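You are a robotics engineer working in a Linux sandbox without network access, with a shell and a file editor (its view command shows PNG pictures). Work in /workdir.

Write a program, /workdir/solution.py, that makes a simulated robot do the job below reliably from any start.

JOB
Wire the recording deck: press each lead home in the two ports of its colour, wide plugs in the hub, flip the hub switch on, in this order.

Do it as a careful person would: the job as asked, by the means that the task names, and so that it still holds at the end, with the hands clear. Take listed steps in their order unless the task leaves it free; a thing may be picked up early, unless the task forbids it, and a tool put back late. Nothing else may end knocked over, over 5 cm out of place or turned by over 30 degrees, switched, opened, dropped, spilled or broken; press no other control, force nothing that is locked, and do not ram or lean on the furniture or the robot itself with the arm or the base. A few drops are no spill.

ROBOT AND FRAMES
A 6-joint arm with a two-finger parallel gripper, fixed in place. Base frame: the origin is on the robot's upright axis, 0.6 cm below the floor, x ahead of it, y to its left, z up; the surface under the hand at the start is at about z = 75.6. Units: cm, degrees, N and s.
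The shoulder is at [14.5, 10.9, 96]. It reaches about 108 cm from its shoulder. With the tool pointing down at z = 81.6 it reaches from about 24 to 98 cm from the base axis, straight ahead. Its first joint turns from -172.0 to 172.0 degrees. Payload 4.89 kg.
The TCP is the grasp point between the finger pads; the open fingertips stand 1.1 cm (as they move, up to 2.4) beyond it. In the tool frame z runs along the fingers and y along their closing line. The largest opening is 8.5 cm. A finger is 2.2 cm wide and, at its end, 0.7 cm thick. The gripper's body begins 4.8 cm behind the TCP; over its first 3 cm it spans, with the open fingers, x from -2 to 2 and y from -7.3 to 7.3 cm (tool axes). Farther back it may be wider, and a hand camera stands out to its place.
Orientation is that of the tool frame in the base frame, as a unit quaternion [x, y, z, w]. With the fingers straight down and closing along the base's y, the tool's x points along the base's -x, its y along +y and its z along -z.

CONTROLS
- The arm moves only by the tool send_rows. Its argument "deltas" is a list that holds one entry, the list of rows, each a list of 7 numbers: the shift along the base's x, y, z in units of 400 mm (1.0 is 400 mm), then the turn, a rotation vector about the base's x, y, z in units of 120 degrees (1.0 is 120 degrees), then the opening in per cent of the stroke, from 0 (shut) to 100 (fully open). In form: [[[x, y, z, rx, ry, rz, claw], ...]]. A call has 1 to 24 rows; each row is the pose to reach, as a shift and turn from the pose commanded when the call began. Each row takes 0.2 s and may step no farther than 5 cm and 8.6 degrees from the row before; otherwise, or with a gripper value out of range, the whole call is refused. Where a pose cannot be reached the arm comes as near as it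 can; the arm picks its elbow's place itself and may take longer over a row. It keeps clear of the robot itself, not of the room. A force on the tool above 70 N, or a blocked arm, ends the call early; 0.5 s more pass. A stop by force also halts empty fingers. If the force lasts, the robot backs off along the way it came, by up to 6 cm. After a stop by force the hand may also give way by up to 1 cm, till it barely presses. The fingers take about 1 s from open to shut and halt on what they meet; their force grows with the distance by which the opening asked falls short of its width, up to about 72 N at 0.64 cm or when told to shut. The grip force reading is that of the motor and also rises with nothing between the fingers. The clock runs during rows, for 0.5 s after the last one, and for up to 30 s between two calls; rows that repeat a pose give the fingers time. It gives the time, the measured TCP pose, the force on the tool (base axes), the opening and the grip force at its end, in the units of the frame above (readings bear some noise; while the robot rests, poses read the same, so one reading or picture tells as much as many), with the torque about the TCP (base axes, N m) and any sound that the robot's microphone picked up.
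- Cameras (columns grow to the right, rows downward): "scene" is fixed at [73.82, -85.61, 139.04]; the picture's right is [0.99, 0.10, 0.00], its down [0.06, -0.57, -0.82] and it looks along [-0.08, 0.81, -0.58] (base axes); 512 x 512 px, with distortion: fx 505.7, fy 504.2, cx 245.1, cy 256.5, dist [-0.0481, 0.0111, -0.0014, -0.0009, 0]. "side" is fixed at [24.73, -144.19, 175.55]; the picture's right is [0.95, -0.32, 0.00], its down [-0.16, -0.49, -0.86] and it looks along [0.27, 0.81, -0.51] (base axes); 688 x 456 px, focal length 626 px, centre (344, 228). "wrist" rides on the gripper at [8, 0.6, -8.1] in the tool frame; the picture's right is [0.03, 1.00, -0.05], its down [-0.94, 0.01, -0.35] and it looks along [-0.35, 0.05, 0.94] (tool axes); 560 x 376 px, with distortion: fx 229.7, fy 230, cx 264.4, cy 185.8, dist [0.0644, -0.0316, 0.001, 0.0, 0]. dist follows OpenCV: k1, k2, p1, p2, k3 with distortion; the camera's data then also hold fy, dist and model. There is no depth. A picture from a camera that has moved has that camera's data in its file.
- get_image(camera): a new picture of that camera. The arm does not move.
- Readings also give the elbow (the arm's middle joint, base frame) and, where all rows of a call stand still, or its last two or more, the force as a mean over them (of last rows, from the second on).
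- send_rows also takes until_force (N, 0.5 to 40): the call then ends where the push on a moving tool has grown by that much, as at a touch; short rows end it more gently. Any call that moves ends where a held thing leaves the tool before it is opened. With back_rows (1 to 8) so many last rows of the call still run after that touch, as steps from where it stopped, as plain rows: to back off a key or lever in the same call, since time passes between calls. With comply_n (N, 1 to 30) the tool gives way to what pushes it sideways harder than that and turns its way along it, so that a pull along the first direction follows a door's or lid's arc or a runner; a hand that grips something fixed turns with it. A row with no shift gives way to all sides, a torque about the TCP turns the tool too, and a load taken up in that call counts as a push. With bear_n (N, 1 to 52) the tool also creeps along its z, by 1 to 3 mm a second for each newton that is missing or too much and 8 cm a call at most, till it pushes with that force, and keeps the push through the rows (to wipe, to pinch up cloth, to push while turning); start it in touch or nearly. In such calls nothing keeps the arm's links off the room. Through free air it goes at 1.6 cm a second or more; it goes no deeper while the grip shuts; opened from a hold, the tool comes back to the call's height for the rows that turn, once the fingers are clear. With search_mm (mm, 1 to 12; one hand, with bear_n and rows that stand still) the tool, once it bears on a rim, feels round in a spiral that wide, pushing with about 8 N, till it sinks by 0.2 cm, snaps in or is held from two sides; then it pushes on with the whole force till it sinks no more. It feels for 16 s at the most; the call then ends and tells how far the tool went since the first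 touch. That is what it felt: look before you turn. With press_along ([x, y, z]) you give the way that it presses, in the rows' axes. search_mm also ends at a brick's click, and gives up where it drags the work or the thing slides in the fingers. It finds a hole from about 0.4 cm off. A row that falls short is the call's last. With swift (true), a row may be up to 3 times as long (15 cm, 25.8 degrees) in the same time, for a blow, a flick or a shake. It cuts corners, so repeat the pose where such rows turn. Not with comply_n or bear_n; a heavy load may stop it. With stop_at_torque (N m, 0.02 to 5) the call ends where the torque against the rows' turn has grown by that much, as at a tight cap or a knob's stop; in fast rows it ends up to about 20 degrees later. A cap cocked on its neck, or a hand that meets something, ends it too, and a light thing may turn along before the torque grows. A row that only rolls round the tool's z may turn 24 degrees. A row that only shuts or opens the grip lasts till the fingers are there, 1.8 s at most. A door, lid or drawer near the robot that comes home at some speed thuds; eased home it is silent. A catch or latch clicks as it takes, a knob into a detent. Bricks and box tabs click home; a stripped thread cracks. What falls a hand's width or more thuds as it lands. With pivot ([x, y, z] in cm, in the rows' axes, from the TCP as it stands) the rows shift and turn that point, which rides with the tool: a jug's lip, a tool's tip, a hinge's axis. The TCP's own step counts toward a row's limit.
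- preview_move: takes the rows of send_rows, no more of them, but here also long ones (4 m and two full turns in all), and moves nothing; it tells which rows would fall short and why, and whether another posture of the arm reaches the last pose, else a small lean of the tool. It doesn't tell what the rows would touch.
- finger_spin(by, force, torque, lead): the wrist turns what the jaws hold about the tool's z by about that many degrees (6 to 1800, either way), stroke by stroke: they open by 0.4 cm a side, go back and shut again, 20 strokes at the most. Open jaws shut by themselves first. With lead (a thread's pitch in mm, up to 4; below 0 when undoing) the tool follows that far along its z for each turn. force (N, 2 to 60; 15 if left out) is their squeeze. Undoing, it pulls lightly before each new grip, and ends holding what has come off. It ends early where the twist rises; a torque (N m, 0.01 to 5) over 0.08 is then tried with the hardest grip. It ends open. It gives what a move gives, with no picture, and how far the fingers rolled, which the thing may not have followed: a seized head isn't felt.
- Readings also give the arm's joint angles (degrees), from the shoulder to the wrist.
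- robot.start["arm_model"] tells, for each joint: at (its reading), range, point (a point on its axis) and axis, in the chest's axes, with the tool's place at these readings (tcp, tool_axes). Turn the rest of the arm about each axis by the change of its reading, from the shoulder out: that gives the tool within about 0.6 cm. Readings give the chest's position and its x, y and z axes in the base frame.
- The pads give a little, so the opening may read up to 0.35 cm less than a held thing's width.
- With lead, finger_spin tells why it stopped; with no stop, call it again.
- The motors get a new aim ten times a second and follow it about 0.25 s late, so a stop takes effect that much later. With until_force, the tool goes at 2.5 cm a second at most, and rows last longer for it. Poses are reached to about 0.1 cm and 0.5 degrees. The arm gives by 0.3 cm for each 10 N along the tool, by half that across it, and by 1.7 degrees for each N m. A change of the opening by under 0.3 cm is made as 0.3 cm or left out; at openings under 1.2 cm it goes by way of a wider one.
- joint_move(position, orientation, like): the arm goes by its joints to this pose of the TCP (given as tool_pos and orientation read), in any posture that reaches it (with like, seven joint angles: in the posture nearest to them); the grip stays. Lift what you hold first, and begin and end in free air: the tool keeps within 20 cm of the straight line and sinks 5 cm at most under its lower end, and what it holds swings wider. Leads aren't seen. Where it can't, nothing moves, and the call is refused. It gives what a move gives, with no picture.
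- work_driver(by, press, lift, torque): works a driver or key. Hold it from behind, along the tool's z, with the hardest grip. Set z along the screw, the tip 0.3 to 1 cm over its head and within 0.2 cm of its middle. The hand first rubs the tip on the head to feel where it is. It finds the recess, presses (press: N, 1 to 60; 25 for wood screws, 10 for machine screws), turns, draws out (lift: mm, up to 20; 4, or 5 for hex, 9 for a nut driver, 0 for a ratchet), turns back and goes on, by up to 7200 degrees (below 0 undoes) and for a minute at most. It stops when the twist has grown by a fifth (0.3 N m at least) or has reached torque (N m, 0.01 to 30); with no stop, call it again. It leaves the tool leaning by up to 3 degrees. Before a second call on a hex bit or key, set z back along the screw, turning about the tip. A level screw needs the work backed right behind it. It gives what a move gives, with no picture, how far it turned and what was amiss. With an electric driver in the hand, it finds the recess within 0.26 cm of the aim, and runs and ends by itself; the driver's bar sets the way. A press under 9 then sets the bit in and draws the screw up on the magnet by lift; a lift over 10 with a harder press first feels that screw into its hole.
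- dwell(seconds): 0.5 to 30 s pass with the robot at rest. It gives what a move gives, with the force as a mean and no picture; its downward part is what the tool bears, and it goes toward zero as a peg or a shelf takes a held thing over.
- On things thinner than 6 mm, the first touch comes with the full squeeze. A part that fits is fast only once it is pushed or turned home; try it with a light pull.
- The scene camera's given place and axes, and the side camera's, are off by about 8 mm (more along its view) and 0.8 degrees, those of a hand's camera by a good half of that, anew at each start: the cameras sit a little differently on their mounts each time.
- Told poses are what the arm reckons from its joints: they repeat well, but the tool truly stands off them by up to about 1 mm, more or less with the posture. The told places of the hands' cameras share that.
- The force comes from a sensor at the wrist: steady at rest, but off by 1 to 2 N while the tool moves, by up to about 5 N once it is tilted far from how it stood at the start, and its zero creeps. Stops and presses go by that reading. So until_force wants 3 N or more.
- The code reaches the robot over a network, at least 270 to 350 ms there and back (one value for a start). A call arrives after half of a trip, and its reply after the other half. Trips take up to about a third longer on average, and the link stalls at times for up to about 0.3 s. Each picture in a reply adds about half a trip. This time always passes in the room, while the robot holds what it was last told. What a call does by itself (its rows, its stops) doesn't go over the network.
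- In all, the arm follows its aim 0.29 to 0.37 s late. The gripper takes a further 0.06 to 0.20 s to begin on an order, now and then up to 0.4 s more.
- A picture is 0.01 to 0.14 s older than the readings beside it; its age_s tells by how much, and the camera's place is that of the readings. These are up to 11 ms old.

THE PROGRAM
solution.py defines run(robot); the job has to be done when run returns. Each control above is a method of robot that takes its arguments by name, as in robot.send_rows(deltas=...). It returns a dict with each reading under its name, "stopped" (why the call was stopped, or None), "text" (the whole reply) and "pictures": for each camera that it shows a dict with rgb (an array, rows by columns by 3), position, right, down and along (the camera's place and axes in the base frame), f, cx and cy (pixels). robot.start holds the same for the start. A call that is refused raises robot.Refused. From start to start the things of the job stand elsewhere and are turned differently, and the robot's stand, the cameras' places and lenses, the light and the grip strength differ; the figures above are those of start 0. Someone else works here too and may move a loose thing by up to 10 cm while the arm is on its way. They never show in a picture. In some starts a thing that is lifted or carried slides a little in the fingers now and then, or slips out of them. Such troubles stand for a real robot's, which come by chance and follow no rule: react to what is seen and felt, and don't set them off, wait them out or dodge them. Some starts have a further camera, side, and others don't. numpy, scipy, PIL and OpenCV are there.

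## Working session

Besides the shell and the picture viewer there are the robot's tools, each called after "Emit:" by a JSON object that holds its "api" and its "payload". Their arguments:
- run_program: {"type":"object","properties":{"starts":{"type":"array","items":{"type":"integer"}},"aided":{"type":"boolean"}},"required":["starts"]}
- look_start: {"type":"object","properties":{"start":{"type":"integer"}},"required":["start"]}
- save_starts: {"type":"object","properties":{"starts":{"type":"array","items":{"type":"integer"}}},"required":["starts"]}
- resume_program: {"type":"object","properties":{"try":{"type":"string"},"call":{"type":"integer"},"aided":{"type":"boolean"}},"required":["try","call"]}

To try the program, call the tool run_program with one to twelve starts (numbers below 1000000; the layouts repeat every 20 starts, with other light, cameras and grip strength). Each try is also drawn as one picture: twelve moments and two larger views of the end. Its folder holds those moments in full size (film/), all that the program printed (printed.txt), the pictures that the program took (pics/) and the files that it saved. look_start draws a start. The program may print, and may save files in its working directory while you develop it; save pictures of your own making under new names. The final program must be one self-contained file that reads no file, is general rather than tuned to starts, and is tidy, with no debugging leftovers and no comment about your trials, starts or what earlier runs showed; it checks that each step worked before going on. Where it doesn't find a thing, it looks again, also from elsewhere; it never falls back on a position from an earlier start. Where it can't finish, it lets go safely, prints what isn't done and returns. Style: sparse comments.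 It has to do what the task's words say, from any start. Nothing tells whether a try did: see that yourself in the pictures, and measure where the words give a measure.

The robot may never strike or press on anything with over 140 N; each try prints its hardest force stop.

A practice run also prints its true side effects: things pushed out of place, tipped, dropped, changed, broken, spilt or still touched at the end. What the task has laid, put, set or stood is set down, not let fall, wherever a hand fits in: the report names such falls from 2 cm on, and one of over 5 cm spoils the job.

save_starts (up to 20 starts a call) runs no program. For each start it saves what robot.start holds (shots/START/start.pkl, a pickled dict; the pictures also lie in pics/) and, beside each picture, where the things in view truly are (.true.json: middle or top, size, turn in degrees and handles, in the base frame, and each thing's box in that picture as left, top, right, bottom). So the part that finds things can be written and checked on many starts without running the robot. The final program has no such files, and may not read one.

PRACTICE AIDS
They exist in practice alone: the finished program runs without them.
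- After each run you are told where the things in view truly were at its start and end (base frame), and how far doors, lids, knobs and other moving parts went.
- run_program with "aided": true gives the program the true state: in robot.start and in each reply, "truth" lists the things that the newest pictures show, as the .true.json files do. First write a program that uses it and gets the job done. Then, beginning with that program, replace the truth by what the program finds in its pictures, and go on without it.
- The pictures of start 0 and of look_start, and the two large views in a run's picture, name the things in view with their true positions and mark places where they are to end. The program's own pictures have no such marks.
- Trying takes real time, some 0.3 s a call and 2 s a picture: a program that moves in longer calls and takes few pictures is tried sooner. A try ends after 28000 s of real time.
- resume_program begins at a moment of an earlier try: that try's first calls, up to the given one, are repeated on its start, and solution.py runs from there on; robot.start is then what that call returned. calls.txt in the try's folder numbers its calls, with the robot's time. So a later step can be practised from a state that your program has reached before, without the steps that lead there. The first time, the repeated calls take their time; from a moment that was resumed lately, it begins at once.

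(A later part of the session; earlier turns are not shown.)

View /workdir/tmp/a.png

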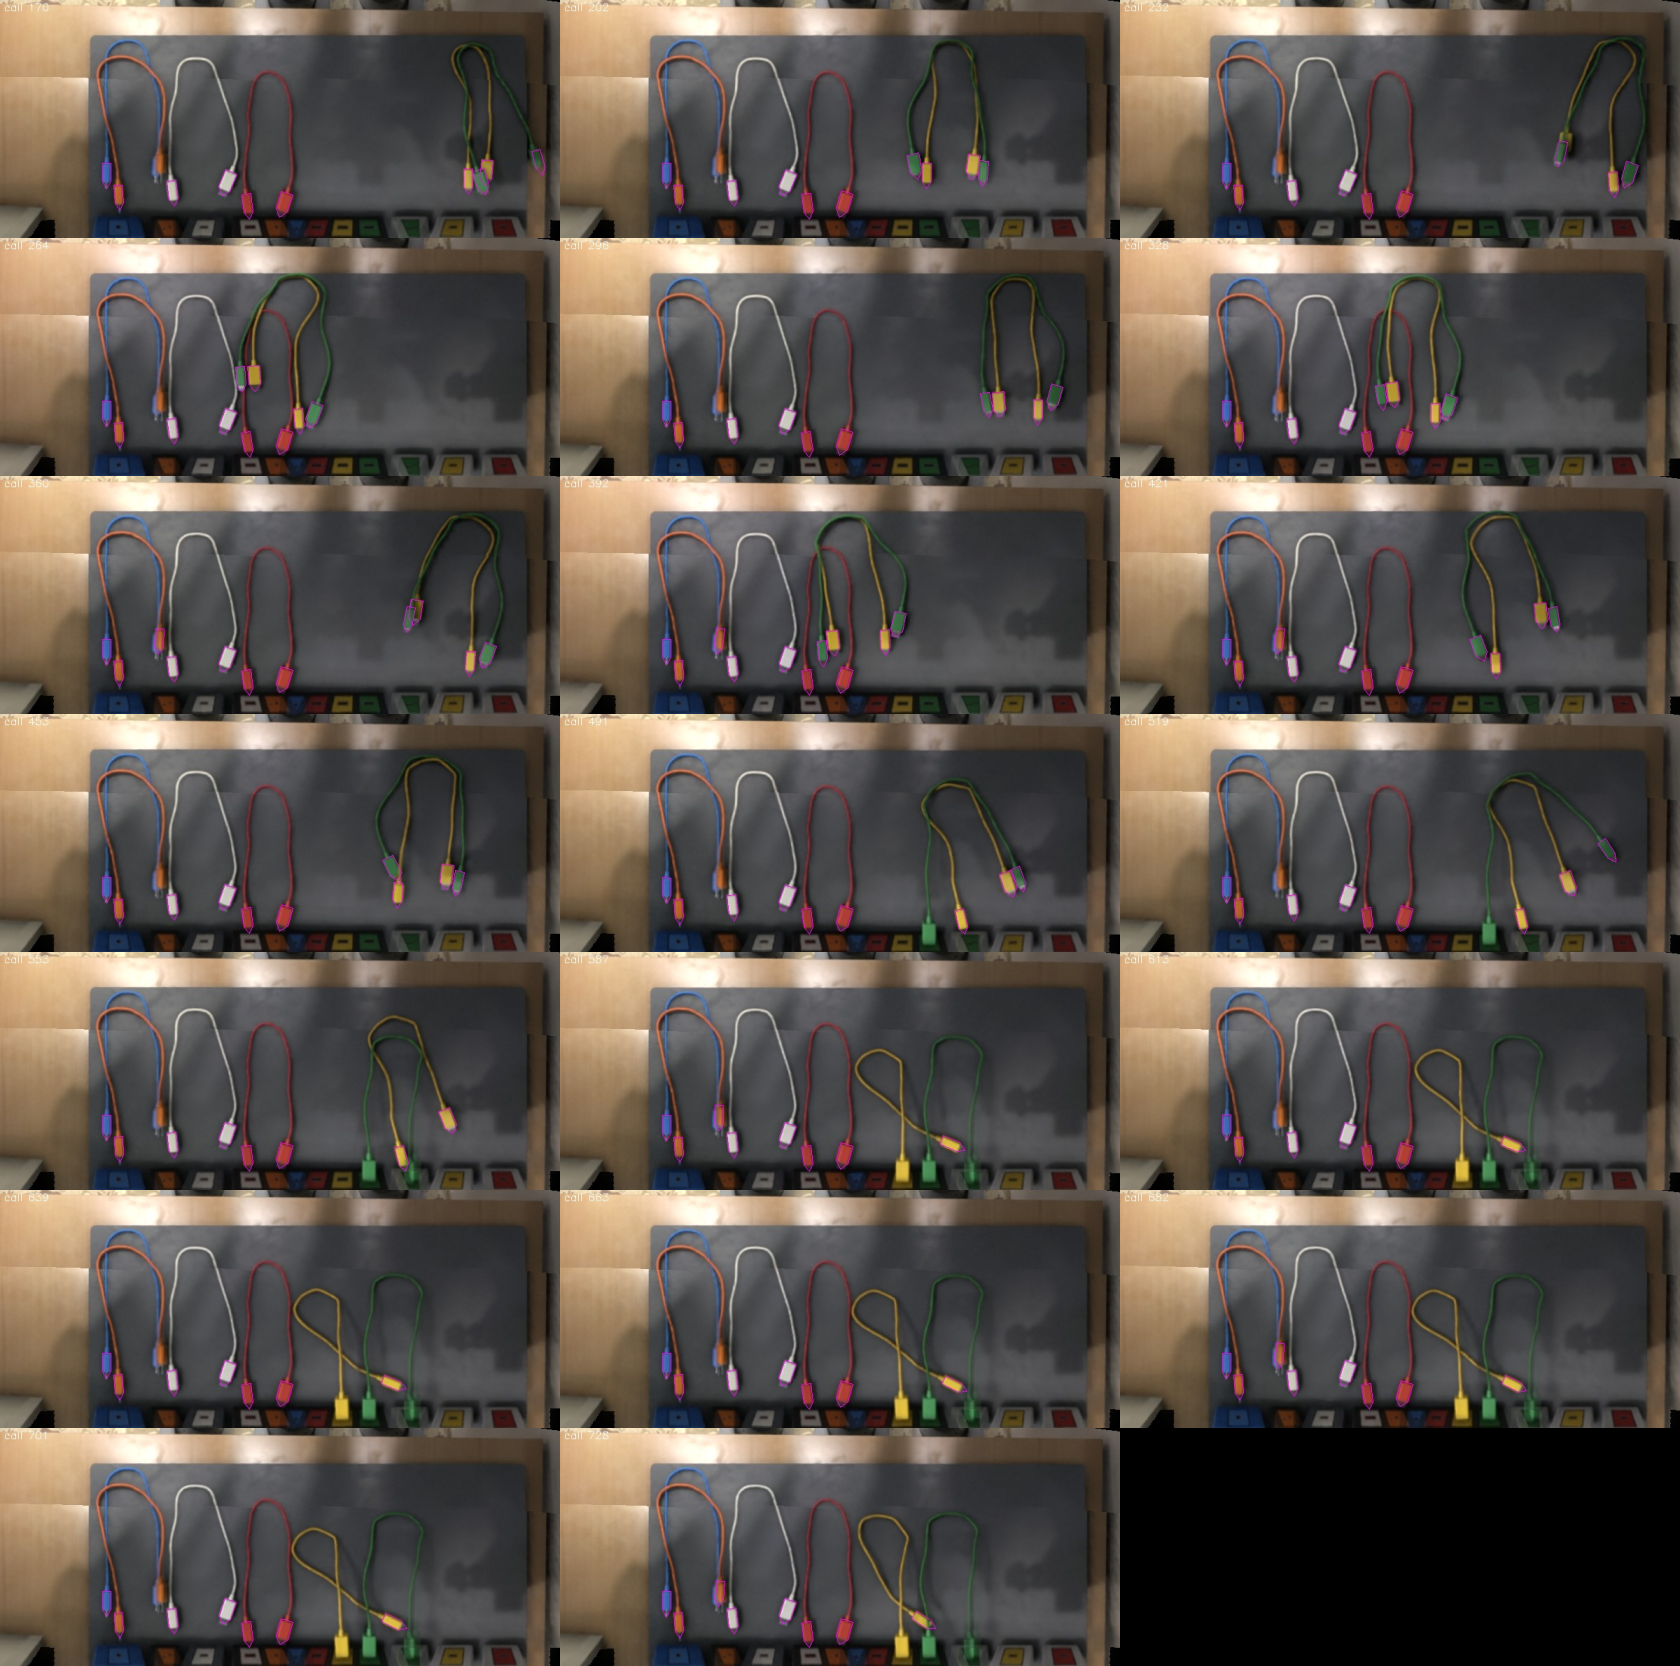

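```bash
cd /workdir && wc -l src/*.py && cat src/g_job.py
```

```text
   104 src/a_geom.py
    51 src/b_deck.py
    94 src/c_arm.py
   212 src/d_ports.py
    95 src/dev.py
   349 src/e_plugs.py
   291 src/f_grasp.py
    94 src/f_plan.py
   628 src/g_job.py
    47 src/x1.py
    39 src/x10.py
     9 src/x11.py
    27 src/x12.py
    29 src/x13.py
    36 src/x14.py
    40 src/x15.py
    17 src/x16.py
    59 src/x17.py
    22 src/x2.py
    34 src/x3.py
    29 src/x4.py
    22 src/x5.py
     6 src/x6.py
    35 src/x7.py
    26 src/x8.py
    44 src/x9.py
  2439 total


CARRY_Z = 4.4
CARRY_X = -8.0
CLEAR_Z = 6.0
TRAVEL_Z = 10.5
HANGING_Z = 29.0
TURNING_Y = 19.0
PROBE_FORCE, PRESS_FORCE = 8.0, 26.0
WALL_ROLL = 5.0
SLIDER_TOP = 7.0
ROUNDS = 60
MISREADINGS = (LookupError, ValueError, cv2.error)
# Stations for looking: the camera's place and the tool's lean.
OVERVIEW = [(-17, y, 22, -21) if k % 2 else (-14, y, 21, 0) for k, y in enumerate(np.linspace(-28, 24, 7))]
WIDE_SEARCH = [(-23, y, 24, -21) for y in (24, 8, -9, -26, -38)] + [(-10, y, 22, 0) for y in (-36, -19, -2, 15)]
LAYING_X = -4.5
# For laying a loop down: the share of the way back, and the height of the fingertips.
LAYING_PATH = [(0, HANGING_Z - SHUT_REACH), (0, 22), (0.14, 20.5), (0.37, 18), (0.65, 14), (0.88, 7), (0.96, 4)]
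# Thrusts at a port, from where it begins to resist: the start, the aim and the place of rest.
THRUSTS = [(-0.1, 1.6, 1.05), (-2.3, 1.4, 1.2), (-1.2, 1.6, 1.25), (-2.3, 2.0, 1.2), (-0.2, 2.3, 1.5)]
SLID_TIDY, SLID_MOST = 2.2, 4.5
# Pushed off its middle, the deck turns by about this many degrees for each cm that it gives way.
DECK_TURN = 1.0
NEAREST_WRIST, HAND_LENGTH = 32.0, 26.6
GLANCES = ((0, 0, 0), (0, -8, -6), (-6, 6, -3), (6, 0, 4))


def mask_fixtures(view, deck):
    """Leaves in the view's free area only what may show loose leads."""
    mask = np.zeros(view.clear.shape, np.uint8)
    solids = [lattice((0.05, 7), (y, y + 4), (0, 7)).reshape(-1, 3) for y in range(-32, 32, 4)]
    solids += [seat(port)(part) for port in deck.seated for part in plug_parts(port.kind, 0.15)[:2]]
    for corners in solids:
        if ((corners - view.pose.p) @ view.pose.R[:, 2]).min() > 1:
            paint(view, corners, mask)
    view.free = view.clear * (1 - mask)
    return view


def best_fit(plug, views, spread, changes):
    """The best of several fits that begin at these changes of the plug's pose."""
    fits = [fit_plug(plug._replace(pose=plug.pose * change), views, plug.pose, spread) for change in changes]
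    fits = [fit._replace(score=fit.score * coverage(fit, views, body_points(fit.kind)) ** 0.5) for fit in fits]
    return max(fits, key=lambda fit: fit.score - 0.15 * np.linalg.norm(fit.pose.p - plug.pose.p))


class Hand:
    """The moves that the job is made of."""

    def __init__(self, arm, deck):
        self.arm, self.deck = arm, deck

    def route(self, goal, **options):
        """Goes to the goal, by way of the deck's middle where the hand would sweep the wall."""
        here = self.arm.pose
        turn = heading(goal) - heading(here)
        if abs(turn) < 150 and all(self.deck.fits(pose, 2, WALL_Y + 0.5) for pose in between(here, goal, 2, 8)):
            return self.arm.move(goal, **options)
        first, last = (pose.shifted(y=min(TURNING_Y - pose.p[1], 0)) for pose in (here, goal))
        halfway = Pose((first.p + last.p) / 2, attitude(heading(here) + turn / 2))
        return self.arm.move(first, halfway, last, goal, **options)

    def rise(self):
        """Takes the empty hand up, opening on the way, and sheds cords that cling in or round the fingers."""
        arm, here = self.arm, self.arm.pose
        if not self.deck.fits(here, arm.gap, WALL_Y - 0.5):
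            here = Pose(here.p, rot("x", WALL_ROLL) @ here.R)
        for gap in (None, 3, 6) if here.p[2] < TRAVEL_Z - 1 else ():
            if gap:
                arm.move(here.shifted(z=0.5), step=0.5, rest=4, gap=gap, until_force=6)
            clear = here.shifted(z=max(CLEAR_Z - here.p[2], 0))
            if not (arm.move(clear, step=1, rest=0, until_force=8)
                    or arm.move(here.shifted(z=TRAVEL_Z - here.p[2]), step=1, rest=0, until_force=8,
                                gap=max(arm.gap, 4.5 * self.deck.fits(clear, 4.5, WALL_Y + 0.5)))):
                if np.linalg.norm(arm.force[:2]) > 2.5:
                    note('   hooked', arm.force) #DEV
                    arm.move(arm.pose.shifted(z=12), step=1, gap=1.3, until_force=12)
                break
            note('   rise stopped', self.arm.force, extra(self.arm.reply)) #DEV

    def look_from(self, stations):
        self.rise()
        if abs(stations[0][1] - self.arm.pose.p[1]) > abs(stations[-1][1] - self.arm.pose.p[1]):
            stations = stations[::-1]
        views = []
        for *place, lean in stations:
            self.route(Pose(place, attitude(0, lean)) * Pose(-self.arm.mount.p), step=4.9, rest=2, gap=STROKE)
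            views.append(self.arm.look())
        return views

    def descend(self, tool, gap, leeway, landing=None, to_touch=False):
        """Brings the open fingers down round something; False if they land too high."""
        arm = self.arm
        if landing:
            if not self.descend(landing, 0, 0.3):
                return False
            stopped = arm.move(tool.shifted(z=landing.p[2] - tool.p[2]), step=0.3, until_force=6)
            arm.move(gap=gap, rest=4)
        else:
            self.route(tool.shifted(z=5.5), gap=gap, rest=0 if arm.gap < gap + 3.5 else 3)
            stopped = arm.move(tool.shifted(z=1.2), step=0.5, rest=0, until_force=6)
        if not (stopped or arm.move(tool, step=0.25, until_force=5)) and to_touch:
            arm.move(tool.shifted(z=-0.35), step=0.1, until_force=3)
        note('   landed', arm.pose.p - tool.p, extra(arm.reply)) #DEV
        return arm.pose.p[2] - tool.p[2] < leeway

    def shut(self):
        """Shuts the fingers, and eases them if they squeeze a cord flat; True if they hold something."""
        arm = self.arm
        arm.move(gap=0, rest=3)
        note('   shut', arm.reply['opening'], arm.reply['gripper_force'], extra(arm.reply)) #DEV
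        if arm.reply["opening"] < 0.1:
            arm.move(gap=CORD_GAP, rest=10)
            note('   eased', arm.reply['opening'], arm.reply['gripper_force'], extra(arm.reply)) #DEV
        if not arm.holding:
            self.release()
        return arm.holding

    def carry(self, goal):
        """Takes what is held to the goal, low over the deck; False if it snags or slips out."""
        here = self.arm.pose
        lifted = here.shifted(x=min(CARRY_X + 2 - here.p[0], 0), z=max(goal.p[2] - here.p[2], 0))
        stopped = (self.arm.move(lifted, step=0.5, rest=0, until_force=9)
                   or self.route(goal, step=2, rest=2, until_force=9))
        note('   carried', self.arm.force, self.arm.reply['opening'], extra(self.arm.reply)) #DEV
        return not stopped

    def release(self):
        self.arm.move(gap=max(self.arm.reply["opening"] + 0.7, 1.3), rest=3)

    def lower(self, height):
        """Sets what is held down on the deck right below and lets go."""
        here = self.arm.pose
        self.arm.move(here.shifted(z=height - here.p[2]), step=0.4, until_force=5)
        self.release()

    def let_go(self):
        if self.arm.holding:
            self.lower(SHUT_REACH + 0.2)
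        self.rise()

    def lay_loop(self, lead, place, goal):
        """Lifts a lead by the bend held at this place and lays it at the goal, plugs first.

        A crossed lead is turned round; its bend is then let go tilted, so that the cord isn't wrung."""
        arm, gripped = self.arm, self.arm.pose
        top = gripped.shifted(*(lead.ends.mean(0) - place.p)[:2] / 2, HANGING_Z - gripped.p[2])
        top.p[1] = min(top.p[1], max(gripped.p[1], TURNING_Y))
        if arm.move(top, step=2, rest=0, until_force=7) and np.linalg.norm(arm.force) > 3:
            note('   snagged', arm.pose.p, arm.force, extra(arm.reply)) #DEV
            arm.move(gripped.shifted(z=2), step=1)
            self.lower(gripped.p[2] + 0.2)
            return
        turned = self.deck.crossed(lead, place)
        note('   up', arm.reply['opening'], arm.force, 'flip', turned, extra(arm.reply)) #DEV
        hold = hand_at((0, 0), 0, heading(place.inv() * gripped) + 180 * turned, 0)
        while goal[1] > 0 and not self.deck.fits(Pose(goal) * hold, PINCH_GAP):
            goal = goal - (0, 0.5, 0)
        room = (np.linalg.norm(arm.frame(goal)[:2]) - NEAREST_WRIST) / HAND_LENGTH
        tilt = rot("y", -turned * np.degrees(np.arcsin(np.clip(room, 0, 0.85))))
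        path = [Pose((LAYING_X + share * (goal[0] - LAYING_X), goal[1], z), tilt) * hold for share, z in LAYING_PATH]
        arm.move(top, step=1.5, rest=0)
        self.route(Pose(path[0].p - (4, 0, 0), hold.R), step=2.2, rest=0)
        arm.move(path[0], step=0.8, turn=5, rest=4)
        arm.move(*path[1:], step=1.3, rest=0)
        note('   laid', arm.pose.p - path[-1].p, arm.reply['opening'], arm.reply['joint angles'][3], extra(arm.reply)) #DEV
        if turned:
            self.release()
            arm.move(arm.pose * Pose((0, 0, -4)), Pose(goal + (0, 0, TRAVEL_Z + 2), hold.R), step=1, rest=0)
        else:
            arm.move(Pose(goal + (0, 0, 1.2)) * hold, step=1.3, rest=0)
            self.lower(SHUT_REACH + 0.2)

    def approach(self, port, hold, search):
        """Brings the held plug before its port; returns the tool's pose for the plug at home, or None."""
        arm, roll = self.arm, 0
        if not self.deck.admits(port, hold, 0.4):
            return None
        for _ in range(3):
            home = seat(port) * Pose(R=rot("x", roll)) * hold.inv()
            before = home.shifted(x=-port.kind.tip - 0.4)
            above = before.shifted(x=-0.3, z=max(arm.pose.p[2] - before.p[2], 0))
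            if not arm.move(above, before, step=0.5, until_force=5):
                break
            note('   blocked', arm.pose.p - before.p, arm.force, extra(arm.reply)) #DEV
            roll = by_wall(port) * min(roll + 2 + 8 * abs(before.p[1] - arm.pose.p[1]), 7)
        else:
            return None
        if search:
            arm.move(rest=3, bear_n=9, search_mm=6, press_along=arm.frame.R[:, 0].tolist())
            arm.aim = arm.measured()
            note('   search', arm.pose.p - home.p, arm.force, arm.reply['opening'], extra(arm.reply, 100)) #DEV
            home = home.shifted(0, *(arm.pose.p - home.p)[1:])
        return home

    def push(self, port, home):
        """Feels the tip in until the port resists, then thrusts until the plug snaps home or is blocked.

        Where the light deck gives way instead of the port, a short run-up lets its inertia hold it."""
        arm, latched, thrusts, tip = self.arm, self.arm.latched, list(THRUSTS), port.kind.tip
        depth, limit, given = max(arm.pose.p[0] - home.p[0] + 0.1, 0.15 - tip), 0.9, 0
        mouth = Pose((0, port.y, 0))
        while thrusts and depth < limit and arm.latched <= latched:
            stopped = arm.move(home.shifted(x=depth), step=0.2, rest=2)
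            (reached, aside, _), force = arm.pose.p - home.p, -arm.force[0]
            note(f'      {depth:.2f}', arm.pose.p - home.p, arm.force, arm.reply['opening'], extra(arm.reply)) #DEV
            on_rim = force > PROBE_FORCE and reached < max(0.22 - tip, -0.85)
            if stopped or on_rim or force > PRESS_FORCE or arm.latched > latched:
                break
            if force > 4 and reached > -0.58:
                onset = max(reached - force / 30, -0.72)
                gave = max(onset + 0.6 - given, 0)
                turn = rot("z", -DECK_TURN * gave * np.clip(port.y / 8, -1, 1))
                home, given = mouth * Pose((0, aside, 0), turn) * mouth.inv() * home, given + gave
                start, aim, depth = onset + np.array(thrusts.pop(0))
                arm.move(home.shifted(x=start), step=0.7, rest=2)
                arm.send([home.shifted(x=x) for x in (aim, depth, depth)])
                note(f'      jab {start:.2f}', arm.pose.p - home.p, arm.force, extra(arm.reply)) #DEV
                limit = min(depth + 1.5, SLID_MOST - self.deck.slid(port.y))
            else:
                depth += 0.3

    def draw_back(self):
        """Draws the deck back to its first place, with the open hand astride the hub."""
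        arm, deck = self.arm, self.deck
        y = np.clip(10 * (deck.slid(27) / max(deck.slid(0), 0.1) - 1), -8.5, 8.5)
        astride = Pose((HUB_DEPTH / 2, y, 4.9), rot("y", -4) @ attitude(-90))
        note('  -> draw back', round(y, 1), np.array([deck.slid(k) for k in (-27, 0, 27)])) #DEV
        arm.move(astride.shifted(z=8), gap=STROKE, rest=0)
        if not arm.move(astride.shifted(z=3), astride, step=0.5, until_force=6):
            arm.move(astride.shifted(x=-deck.slid(y) - (STROKE - HUB_DEPTH) / 2 - 0.6), step=0.4, until_force=30)
            note('   drawn', arm.pose.p - astride.p, arm.force, extra(arm.reply)) #DEV
            arm.move(arm.pose.shifted(x=0.9), rest=0)
        arm.move(arm.pose.shifted(z=8), step=2, rest=0)
        deck.frame = arm.frame = arm.frame * Pose((arm.pose.p[0] - astride.p[0], 0, 0))

    def resists(self):
        """Pulls lightly at the held plug; if it is fast, the hand returns."""
        arm, here = self.arm, self.arm.pose
        arm.move(here)
        stopped = arm.move(here.shifted(x=-1.8), step=0.25, rest=2, until_force=7)
        note('   pulled', arm.pose.p - here.p, arm.force, extra(arm.reply)) #DEV
        fast = arm.holding and (stopped or arm.force[0] > 3.5)
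        if fast:
            arm.move(here, step=0.25)
        return fast

    def leave(self, port):
        """Lets go of a plug that stays in its port."""
        self.deck.seated.add(port)
        self.arm.move(self.arm.pose)
        self.release()


class Job(Hand):
    """Looks the deck over, does one step, and so on, until every plug is seen in its port."""

    def __init__(self, arm, deck):
        super().__init__(arm, deck)
        self.setbacks, self.fumbles, self.shifts, self.levels = (Counter() for _ in range(4))
        self.tried, self.laid = [], set()
        self.views, self.tops, self.plugs, self.leads = [], {}, [], []

    def overview(self):
        """Looks the deck over, and keeps the frame on it if it has slid."""
        arm, deck = self.arm, self.deck
        places = lattice(0, [port.y for port in deck.ports], PORT_Z)
        for glance in (None, *GLANCES, None):
            views = self.look_from(OVERVIEW)
            shift, agreeing = deck_shift(views, places)
            if agreeing >= 4:
                deck.frame = arm.frame = arm.frame * shift
                if agreeing >= 9 or abs(shift(places) - places).max() < 0.3:
                    return [read_colours(arm.place(view)) for view in views]
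            elif glance:
                rough = sight_deck(arm, glance)
                deck.frame = arm.frame = rough.shifted(z=arm.frame.p[2] - rough.p[2])
        raise LookupError("the deck is out of sight")
< truncated lines 308-349 >
... len(colours)

    def grasp_for(self, plug, port, close=(), seen_as=None):
        others = [other for other in self.plugs if other is not plug]
        return plan_grasp(seen_as or plug, port, others, [*close, *self.views], self.deck, self.tried)

    def options(self, lead):
        """The lead's loose plugs, each with a cost, its port and its grasp, the best first."""
        ports = sorted((port for port in self.deck.vacant if port.colour == lead.colour), key=lambda p: p.y)
        options, crossing = [], 0.9 if self.deck.crossed(lead) else 4
        for plug in sorted(lead.plugs, key=lambda plug: plug.pose.p[1]):
            port = next(port for port in ports if port.kind == plug.kind)
            ports.remove(port)
            grasp = self.grasp_for(plug, port)
            cost = grasp.cost + 0.01 * abs(plug.pose.p[1] - port.y) + 0.5 * self.setbacks[port]
            if not grasp.firm:
                cost += 0.5 * free_spots(plug.colour, plug.pose.p, self.leads, self.tops, self.deck)[1][0]
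            for mate in (other for other in lead.plugs if other is not plug):
                before, after = plug.pose.p[1] - mate.pose.p[1], port.y - mate.pose.p[1]
                cost += grasp.firm * (3 * ramp(abs(after), 3.5, 1.5) + (before * after < 0) * crossing
                                      + 0.08 * max(abs(after) - 18, 0))
            note(f'   {plug.kind.name}', plug.pose.p, f'{plug.pose.yaw:.0f} score {plug.score:.2f} grasp {grasp.cost:.1f} cost {cost:.1f}') #DEV
            if grasp.cost < 6:
                options.append((cost, plug, port, grasp))
        return sorted(options, key=lambda option: option[0])

    def pick(self, plug, port, grasp):
        """Looks again from close by and grips the plug; returns it with the grasp used, or None."""
        arm = self.arm
        self.route(grasp.tool.shifted(z=TRAVEL_Z - grasp.tool.p[2]), gap=4.5, rest=0)
        arm.move(grasp.tool.shifted(z=5.5), step=2, rest=2)
        close = mask_fixtures(read_colours(arm.look()), self.deck)
        again = best_fit(plug, [close], (0.4, 0.4, 0.03, 1, 1, 12), [Pose()])
        note('   close', (plug.pose.inv() * again.pose).p, round(again.pose.yaw - plug.pose.yaw), round(again.score, 2)) #DEV
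        if again.score < 0.2:
            return None
        grasp = self.grasp_for(plug, port, [close], again)
        if not grasp.tool:
            return None
        show_grasp(self, again, grasp, close) #DEV
        leeway = 0.45 if grasp.on_body else 0.25
        if self.descend(grasp.tool, grasp.gap + 0.05, leeway, grasp.landing, not grasp.on_body) and self.shut():
            return again, grasp
        return None

    def lay_aside(self, plug, gripped):
        """Lays the plug down in a free place, pointing at the ports as far as the wrist allows."""
        hold = plug.pose.inv() * gripped
        level = plug.pose.p[2] - on_ground(plug.pose.p)[2]
        spots = free_spots(plug.colour, plug.pose.p, self.leads, self.tops, self.deck)[0]
        for spot, share in product(spots, (1, 0.7, 0.4, 0)):
            turn = -share * plug.pose.yaw
            tool = Pose((*spot[:2], level), rot("z", turn) @ plug.pose.R) * hold
            if abs(heading(gripped) + turn) < 175 and self.deck.fits(tool, 2.4):
                note('   aside', spot[:2], share) #DEV
                self.carry(tool.shifted(z=CARRY_Z - 1))
                break
        self.lower(gripped.p[2] + 0.05)

    def held(self, plug, hold):
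        """The plug's pose in the tool frame, corrected if a new picture shows that it has slid."""
        view = read_colours(self.arm.look())
        plug = plug._replace(pose=self.arm.pose * hold)
        kept = best_fit(plug, [view], (0.08, 0.05, 0.03, 1, 1.5, 2), [Pose()])
        slid = best_fit(plug, [view], (0.3, 0.05, 0.05, 1, 1.5 if plug.colour == "white" else 3, 2),
                        [Pose((x, 0, 0)) for x in (0, -0.6, 0.6)])
        fit = slid if slid.score > max(kept.score + 0.05, 0.4) else kept
        show_held(self, kept, hold, slid, view) #DEV
        return centred(fit.pose, self.arm.pose)

    def wire(self, plug, port, grasp):
        """One go at a plug: it ends in its port or on the deck. True if that was the plan."""
        arm = self.arm
        picked = self.pick(plug, port, grasp)
        if not picked:
            return False
        (plug, grasp), gripped = picked, arm.pose
        askew = abs(arm.reply["opening"] - 2 * plug.kind.half_width) > min(0.06 + 0.015 * self.setbacks[port], 0.15)
        if grasp.landing:
            way = -(plug.kind.tip + 2.8) * direction(plug.pose.yaw)
            arm.move(gripped.shifted(*way, 0.2), step=0.4, rest=0, until_force=6)
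        if askew or not grasp.firm:
            self.lay_aside(plug, gripped)
            return not grasp.firm
        hold = centred(plug.pose, gripped)
        waiting = Pose((CARRY_X, min(port.y, 25), CARRY_Z)) * hold.inv()
        if not self.carry(waiting) or arm.reply["opening"] < 0.8:
            self.lower(gripped.p[2])
            return False
        for search in (False, True):
            hold, latched = self.held(plug, hold), arm.latched
            if home := self.approach(port, hold, search):
                if arm.latched <= latched:
                    self.push(port, home)
                deck_gave = arm.pose.p[0] > home.p[0] + 1
                if arm.latched > latched or self.resists():
                    self.leave(port)
                    return True
            arm.move(arm.pose.shifted(x=-1), waiting, step=1, rest=2)
            if not arm.holding or (home and deck_gave):
                break
        self.lay_aside(plug, gripped)
        return False

    def pinch(self, lead, wish):
        """Grips the cord near where the wish costs least; returns that place, or None."""
        x, y, _ = lead.cord[wish(lead.cord).argmin()]
        close = read_colours(self.look_from([(min(x, -11), min(y, 24), 19, -18)])[0])
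        cost, place, tool, gap = plan_pinch(lead, wish, close, self.deck, self.tried)
        note(f'   pinch {cost:.1f}', np.array([x, y]), *((place.p, round(place.yaw), round(heading(tool))) if tool else ())) #DEV
        if cost > 4:
            return None
        show_pinch(tool, close, gap) #DEV
        self.tried.append(tool)
        return place if self.descend(tool, gap, 0.5, to_touch=True) and self.shut() else None

    def relocate(self, lead, middle, leeway):
        """Moves a whole lead, by the bend of its loop, to about this y."""
        reach = distance_to(lead.ends, lead.cord)
        bend = reach[reach < LOOP_LENGTH + 3].max()
        goal = loop_place(lead.colour, middle, leeway, self.tops)
        note(f'  -> move {lead.colour}', goal[:2]) #DEV
        self.shifts[lead.colour] += 1
        self.fumbles[lead.colour] = 0
        self.laid.add(lead.colour)
        place = self.pinch(lead, lambda points: 0.6 * abs(distance_to(lead.ends, points) - bend))
        if place:
            self.lay_loop(lead, place, goal)
        return bool(place)

    def tug(self, lead):
        """Draws an end that can't be made out or reached into the open, by its cord."""
        note(f'  -> tug {lead.colour}') #DEV
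        self.laid.discard(lead.colour)
        place = self.pinch(lead, lambda points: 0.2 * abs(distance_to(lead.ends, points) - 6))
        if place:
            gripped = self.arm.pose
            end = lead.ends[distance_to(place.p[None], lead.ends).argmin()]
            for spot in free_spots(lead.colour, end, self.leads, self.tops, self.deck)[0]:
                tool = gripped.shifted(*(spot - end)[:2])
                if self.deck.fits(tool, PINCH_GAP):
                    self.carry(tool.shifted(z=CARRY_Z))
                    break
            self.lower(gripped.p[2] + 0.05)
        return bool(place)

    def advance(self, lead, piled):
        """Does the next step toward wiring this lead; True if it went as planned."""
        options, span = self.options(lead), self.deck.span(lead.colour)
        if not self.deck.begun(lead.colour) and self.shifts[lead.colour] < 4 + self.setbacks[lead.colour] / 2:
            easy, hidden = sum(grasp.cost < 1 for *_, grasp in options) == 2, len(lead.plugs) < 2
            if hidden and lead.colour in self.laid:
                return self.tug(lead)
            awkward = hidden or self.deck.crossed(lead) or self.fumbles[lead.colour] > 1
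            if remote(lead.lane, span) > 0.75 or awkward or (piled and not easy and self.deck.open(span)):
                near_end = span[abs(span - lead.lane.mean()).argmin()]
                return self.relocate(lead, span.mean() if self.deck.open(span) else near_end, 8)
        if not options:
            return self.tug(lead)
        _, plug, port, grasp = options[0]
        note(f'  -> {plug.kind.name} {plug.colour} to {port.y:.1f}') #DEV
        if self.wire(plug, port, grasp):
            return True
        self.setbacks[port] += 1
        self.fumbles[port.colour] += 1
        self.tried.append(grasp.tool)
        return False

    def step(self):
        leads = self.leads
        levels = np.array([self.levels[lead.colour] for lead in leads])
        efforts = np.array([1 + 0.5 * self.shifts[lead.colour] + (lead.cord[:, 1].max() > 28) for lead in leads])
        lead, berth = plan_work(leads, levels, efforts, self.deck)
        if berth is None:
            done = self.advance(lead, any(touch(lead, other) > 0.5 for other in leads if other is not lead))
        else:
            done = self.relocate(lead, berth, 2.5)
        if done:
            self.levels[lead.colour] = max(self.levels.values(), default=0) + 1
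        else:
            note('   FAILED') #DEV
            self.setbacks[lead.colour] += 1

    def work(self):
        """Looks the deck over and does one step; True once there is nothing left to wire."""
        views = self.overview()
        note(f'round {len(_D.get("frames", ()))} call {ncalls()} t {self.arm.reply["time"]:.0f} seated {len(self.deck.seated)} latched {self.arm.latched} slid {self.deck.slid(-27):.1f} {self.deck.slid(27):.1f}') #DEV
        keep_state(self) #DEV
        if self.deck.most_slid > SLID_TIDY + 0.1 * self.shifts["deck"]:
            self.shifts["deck"] += 1
            self.draw_back()
            return False
        if not self.check_seats(views):
            return False
        in_sight = self.read_leads(views)
        show_round(self, views, self.plugs) #DEV
        if not self.deck.vacant:
            return True
        if not in_sight:
            self.read_leads(views + [read_colours(view) for view in self.look_from(WIDE_SEARCH)])
        if not self.leads:
            raise LookupError("no loose lead is in sight")
        self.step()
        return False

    def wire_all(self):
        mishaps = 0
        for _ in range(ROUNDS):
            if _ > DEV_ROUNDS: return False #DEV
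            try:
                if self.work():
                    return True
            except (*MISREADINGS, self.arm.robot.Refused):
                note(_tb.format_exc()) #DEV
                mishaps += 1
                if mishaps > 3:
                    raise
                self.let_go()
        return False

    def find_slider(self):
        """The middle of the red slider on top of the hub, or None."""
        cells = lattice(np.arange(1, 6.5, CELL), np.arange(-HUB_HALF, HUB_HALF, CELL), SLIDER_TOP - 0.2)
        views = []
        for stations in ([(-2, y, 23, -10) for y in (0, -12)], [(-6, y, 26, 0) for y in (-6, 6)]):
            views += [read_colours(view) for view in self.look_from(stations)]
            blobs, count = ndimage.label(hull(views, cells, lambda v: v.member["red"]) > 0.5)
            sizes = np.bincount(blobs.ravel())[1:]
            if count and sizes.max() > 50:
                note('  slider', cells[blobs == sizes.argmax() + 1].mean(0), sizes) #DEV
                return cells[blobs == sizes.argmax() + 1].mean(0)
        return None

    def switch_on(self):
        arm = self.arm
        first = slider = self.find_slider()
        for force in (12, 25, 40):
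            if slider is None:
                break
            beside = Pose((slider[0], slider[1] + 2.2, SLIDER_TOP - 1.2 + SHUT_REACH), attitude())
            arm.move(beside.shifted(z=4), gap=0, rest=5)
            arm.move(beside, step=0.5, until_force=5)
            arm.move(beside.shifted(y=first[1] - slider[1] - 5.5), step=0.2, until_force=force)
            note('  pushed', arm.pose.p - beside.p, arm.force, extra(arm.reply)) #DEV
            arm.move(arm.pose.shifted(y=0.6))
            slider = self.find_slider()
            if slider is not None and first[1] - slider[1] > 2:
                return True
        return False


def read_ports(arm):
    """Surveys the deck from close by; its ports, or None unless all twelve are made out."""
    places, views = survey(arm)
    if len(places) != PORT_COUNT:
        return None
    middle = Pose((0, places[3:9, 1].mean(), 0))
    arm.frame = arm.frame * middle
    views = [read_colours(arm.place(view)) for view in views]
    arm.cast = colour_cast(views)
    places = middle.inv()(places)
    outer = abs(places[:, 1]) > HUB_HALF
    if outer.sum() != len(LEADS):
        return None
    ports = [Port(colour, LEADS[colour][end], y) for end, group in enumerate((places[~outer], places[outer]))
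             for colour, y in zip(label_colours(views, group), group[:, 1])]
    return sorted(ports, key=lambda port: port.y) if len(ports) == PORT_COUNT else None


def sight_deck(arm, glance):
    """A rough frame for the deck, as seen from high above."""
    arm.move(arm.frame.inv() * arm.home * Pose(glance), rest=2, gap=STROKE)
    return find_deck([arm.picture("scene"), arm.picture("wrist")])


def locate(arm):
    """Sets the arm's frame on the deck and returns the deck, looking from elsewhere if need be."""
    for glance in GLANCES:
        arm.frame, arm.mount_fix = sight_deck(arm, glance), Pose()
        if ports := read_ports(arm):
            return Deck(arm.frame, ports)
    return None


def run(robot):
    arm = Arm(robot)
    deck = locate(arm)
    if not deck:
        print("Not done: the ports could not be made out; no lead is wired and the hub is off.")
        return
    job, switched = Job(arm, deck), False
    register(job) #DEV
    try:
        switched = job.wire_all() and job.switch_on()
        if switched and arm.latched < PORT_COUNT:
            job.wire_all()
    except (*MISREADINGS, robot.Refused) as trouble:
        print("Stopped:", trouble)
        note(_tb.format_exc()) #DEV
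    job.let_go()
    for port in deck.vacant:
        print(f"Not done: a {port.kind.name} {port.colour} plug is not in its port.")
    if arm.latched < len(deck.seated):
        print("Not done: a plug has not snapped home.")
    if deck.slid(0) > 5:
        print("Not done: the deck has slid out of its place.")
    if not switched:
        print("Not done: the hub is not switched on.")
```

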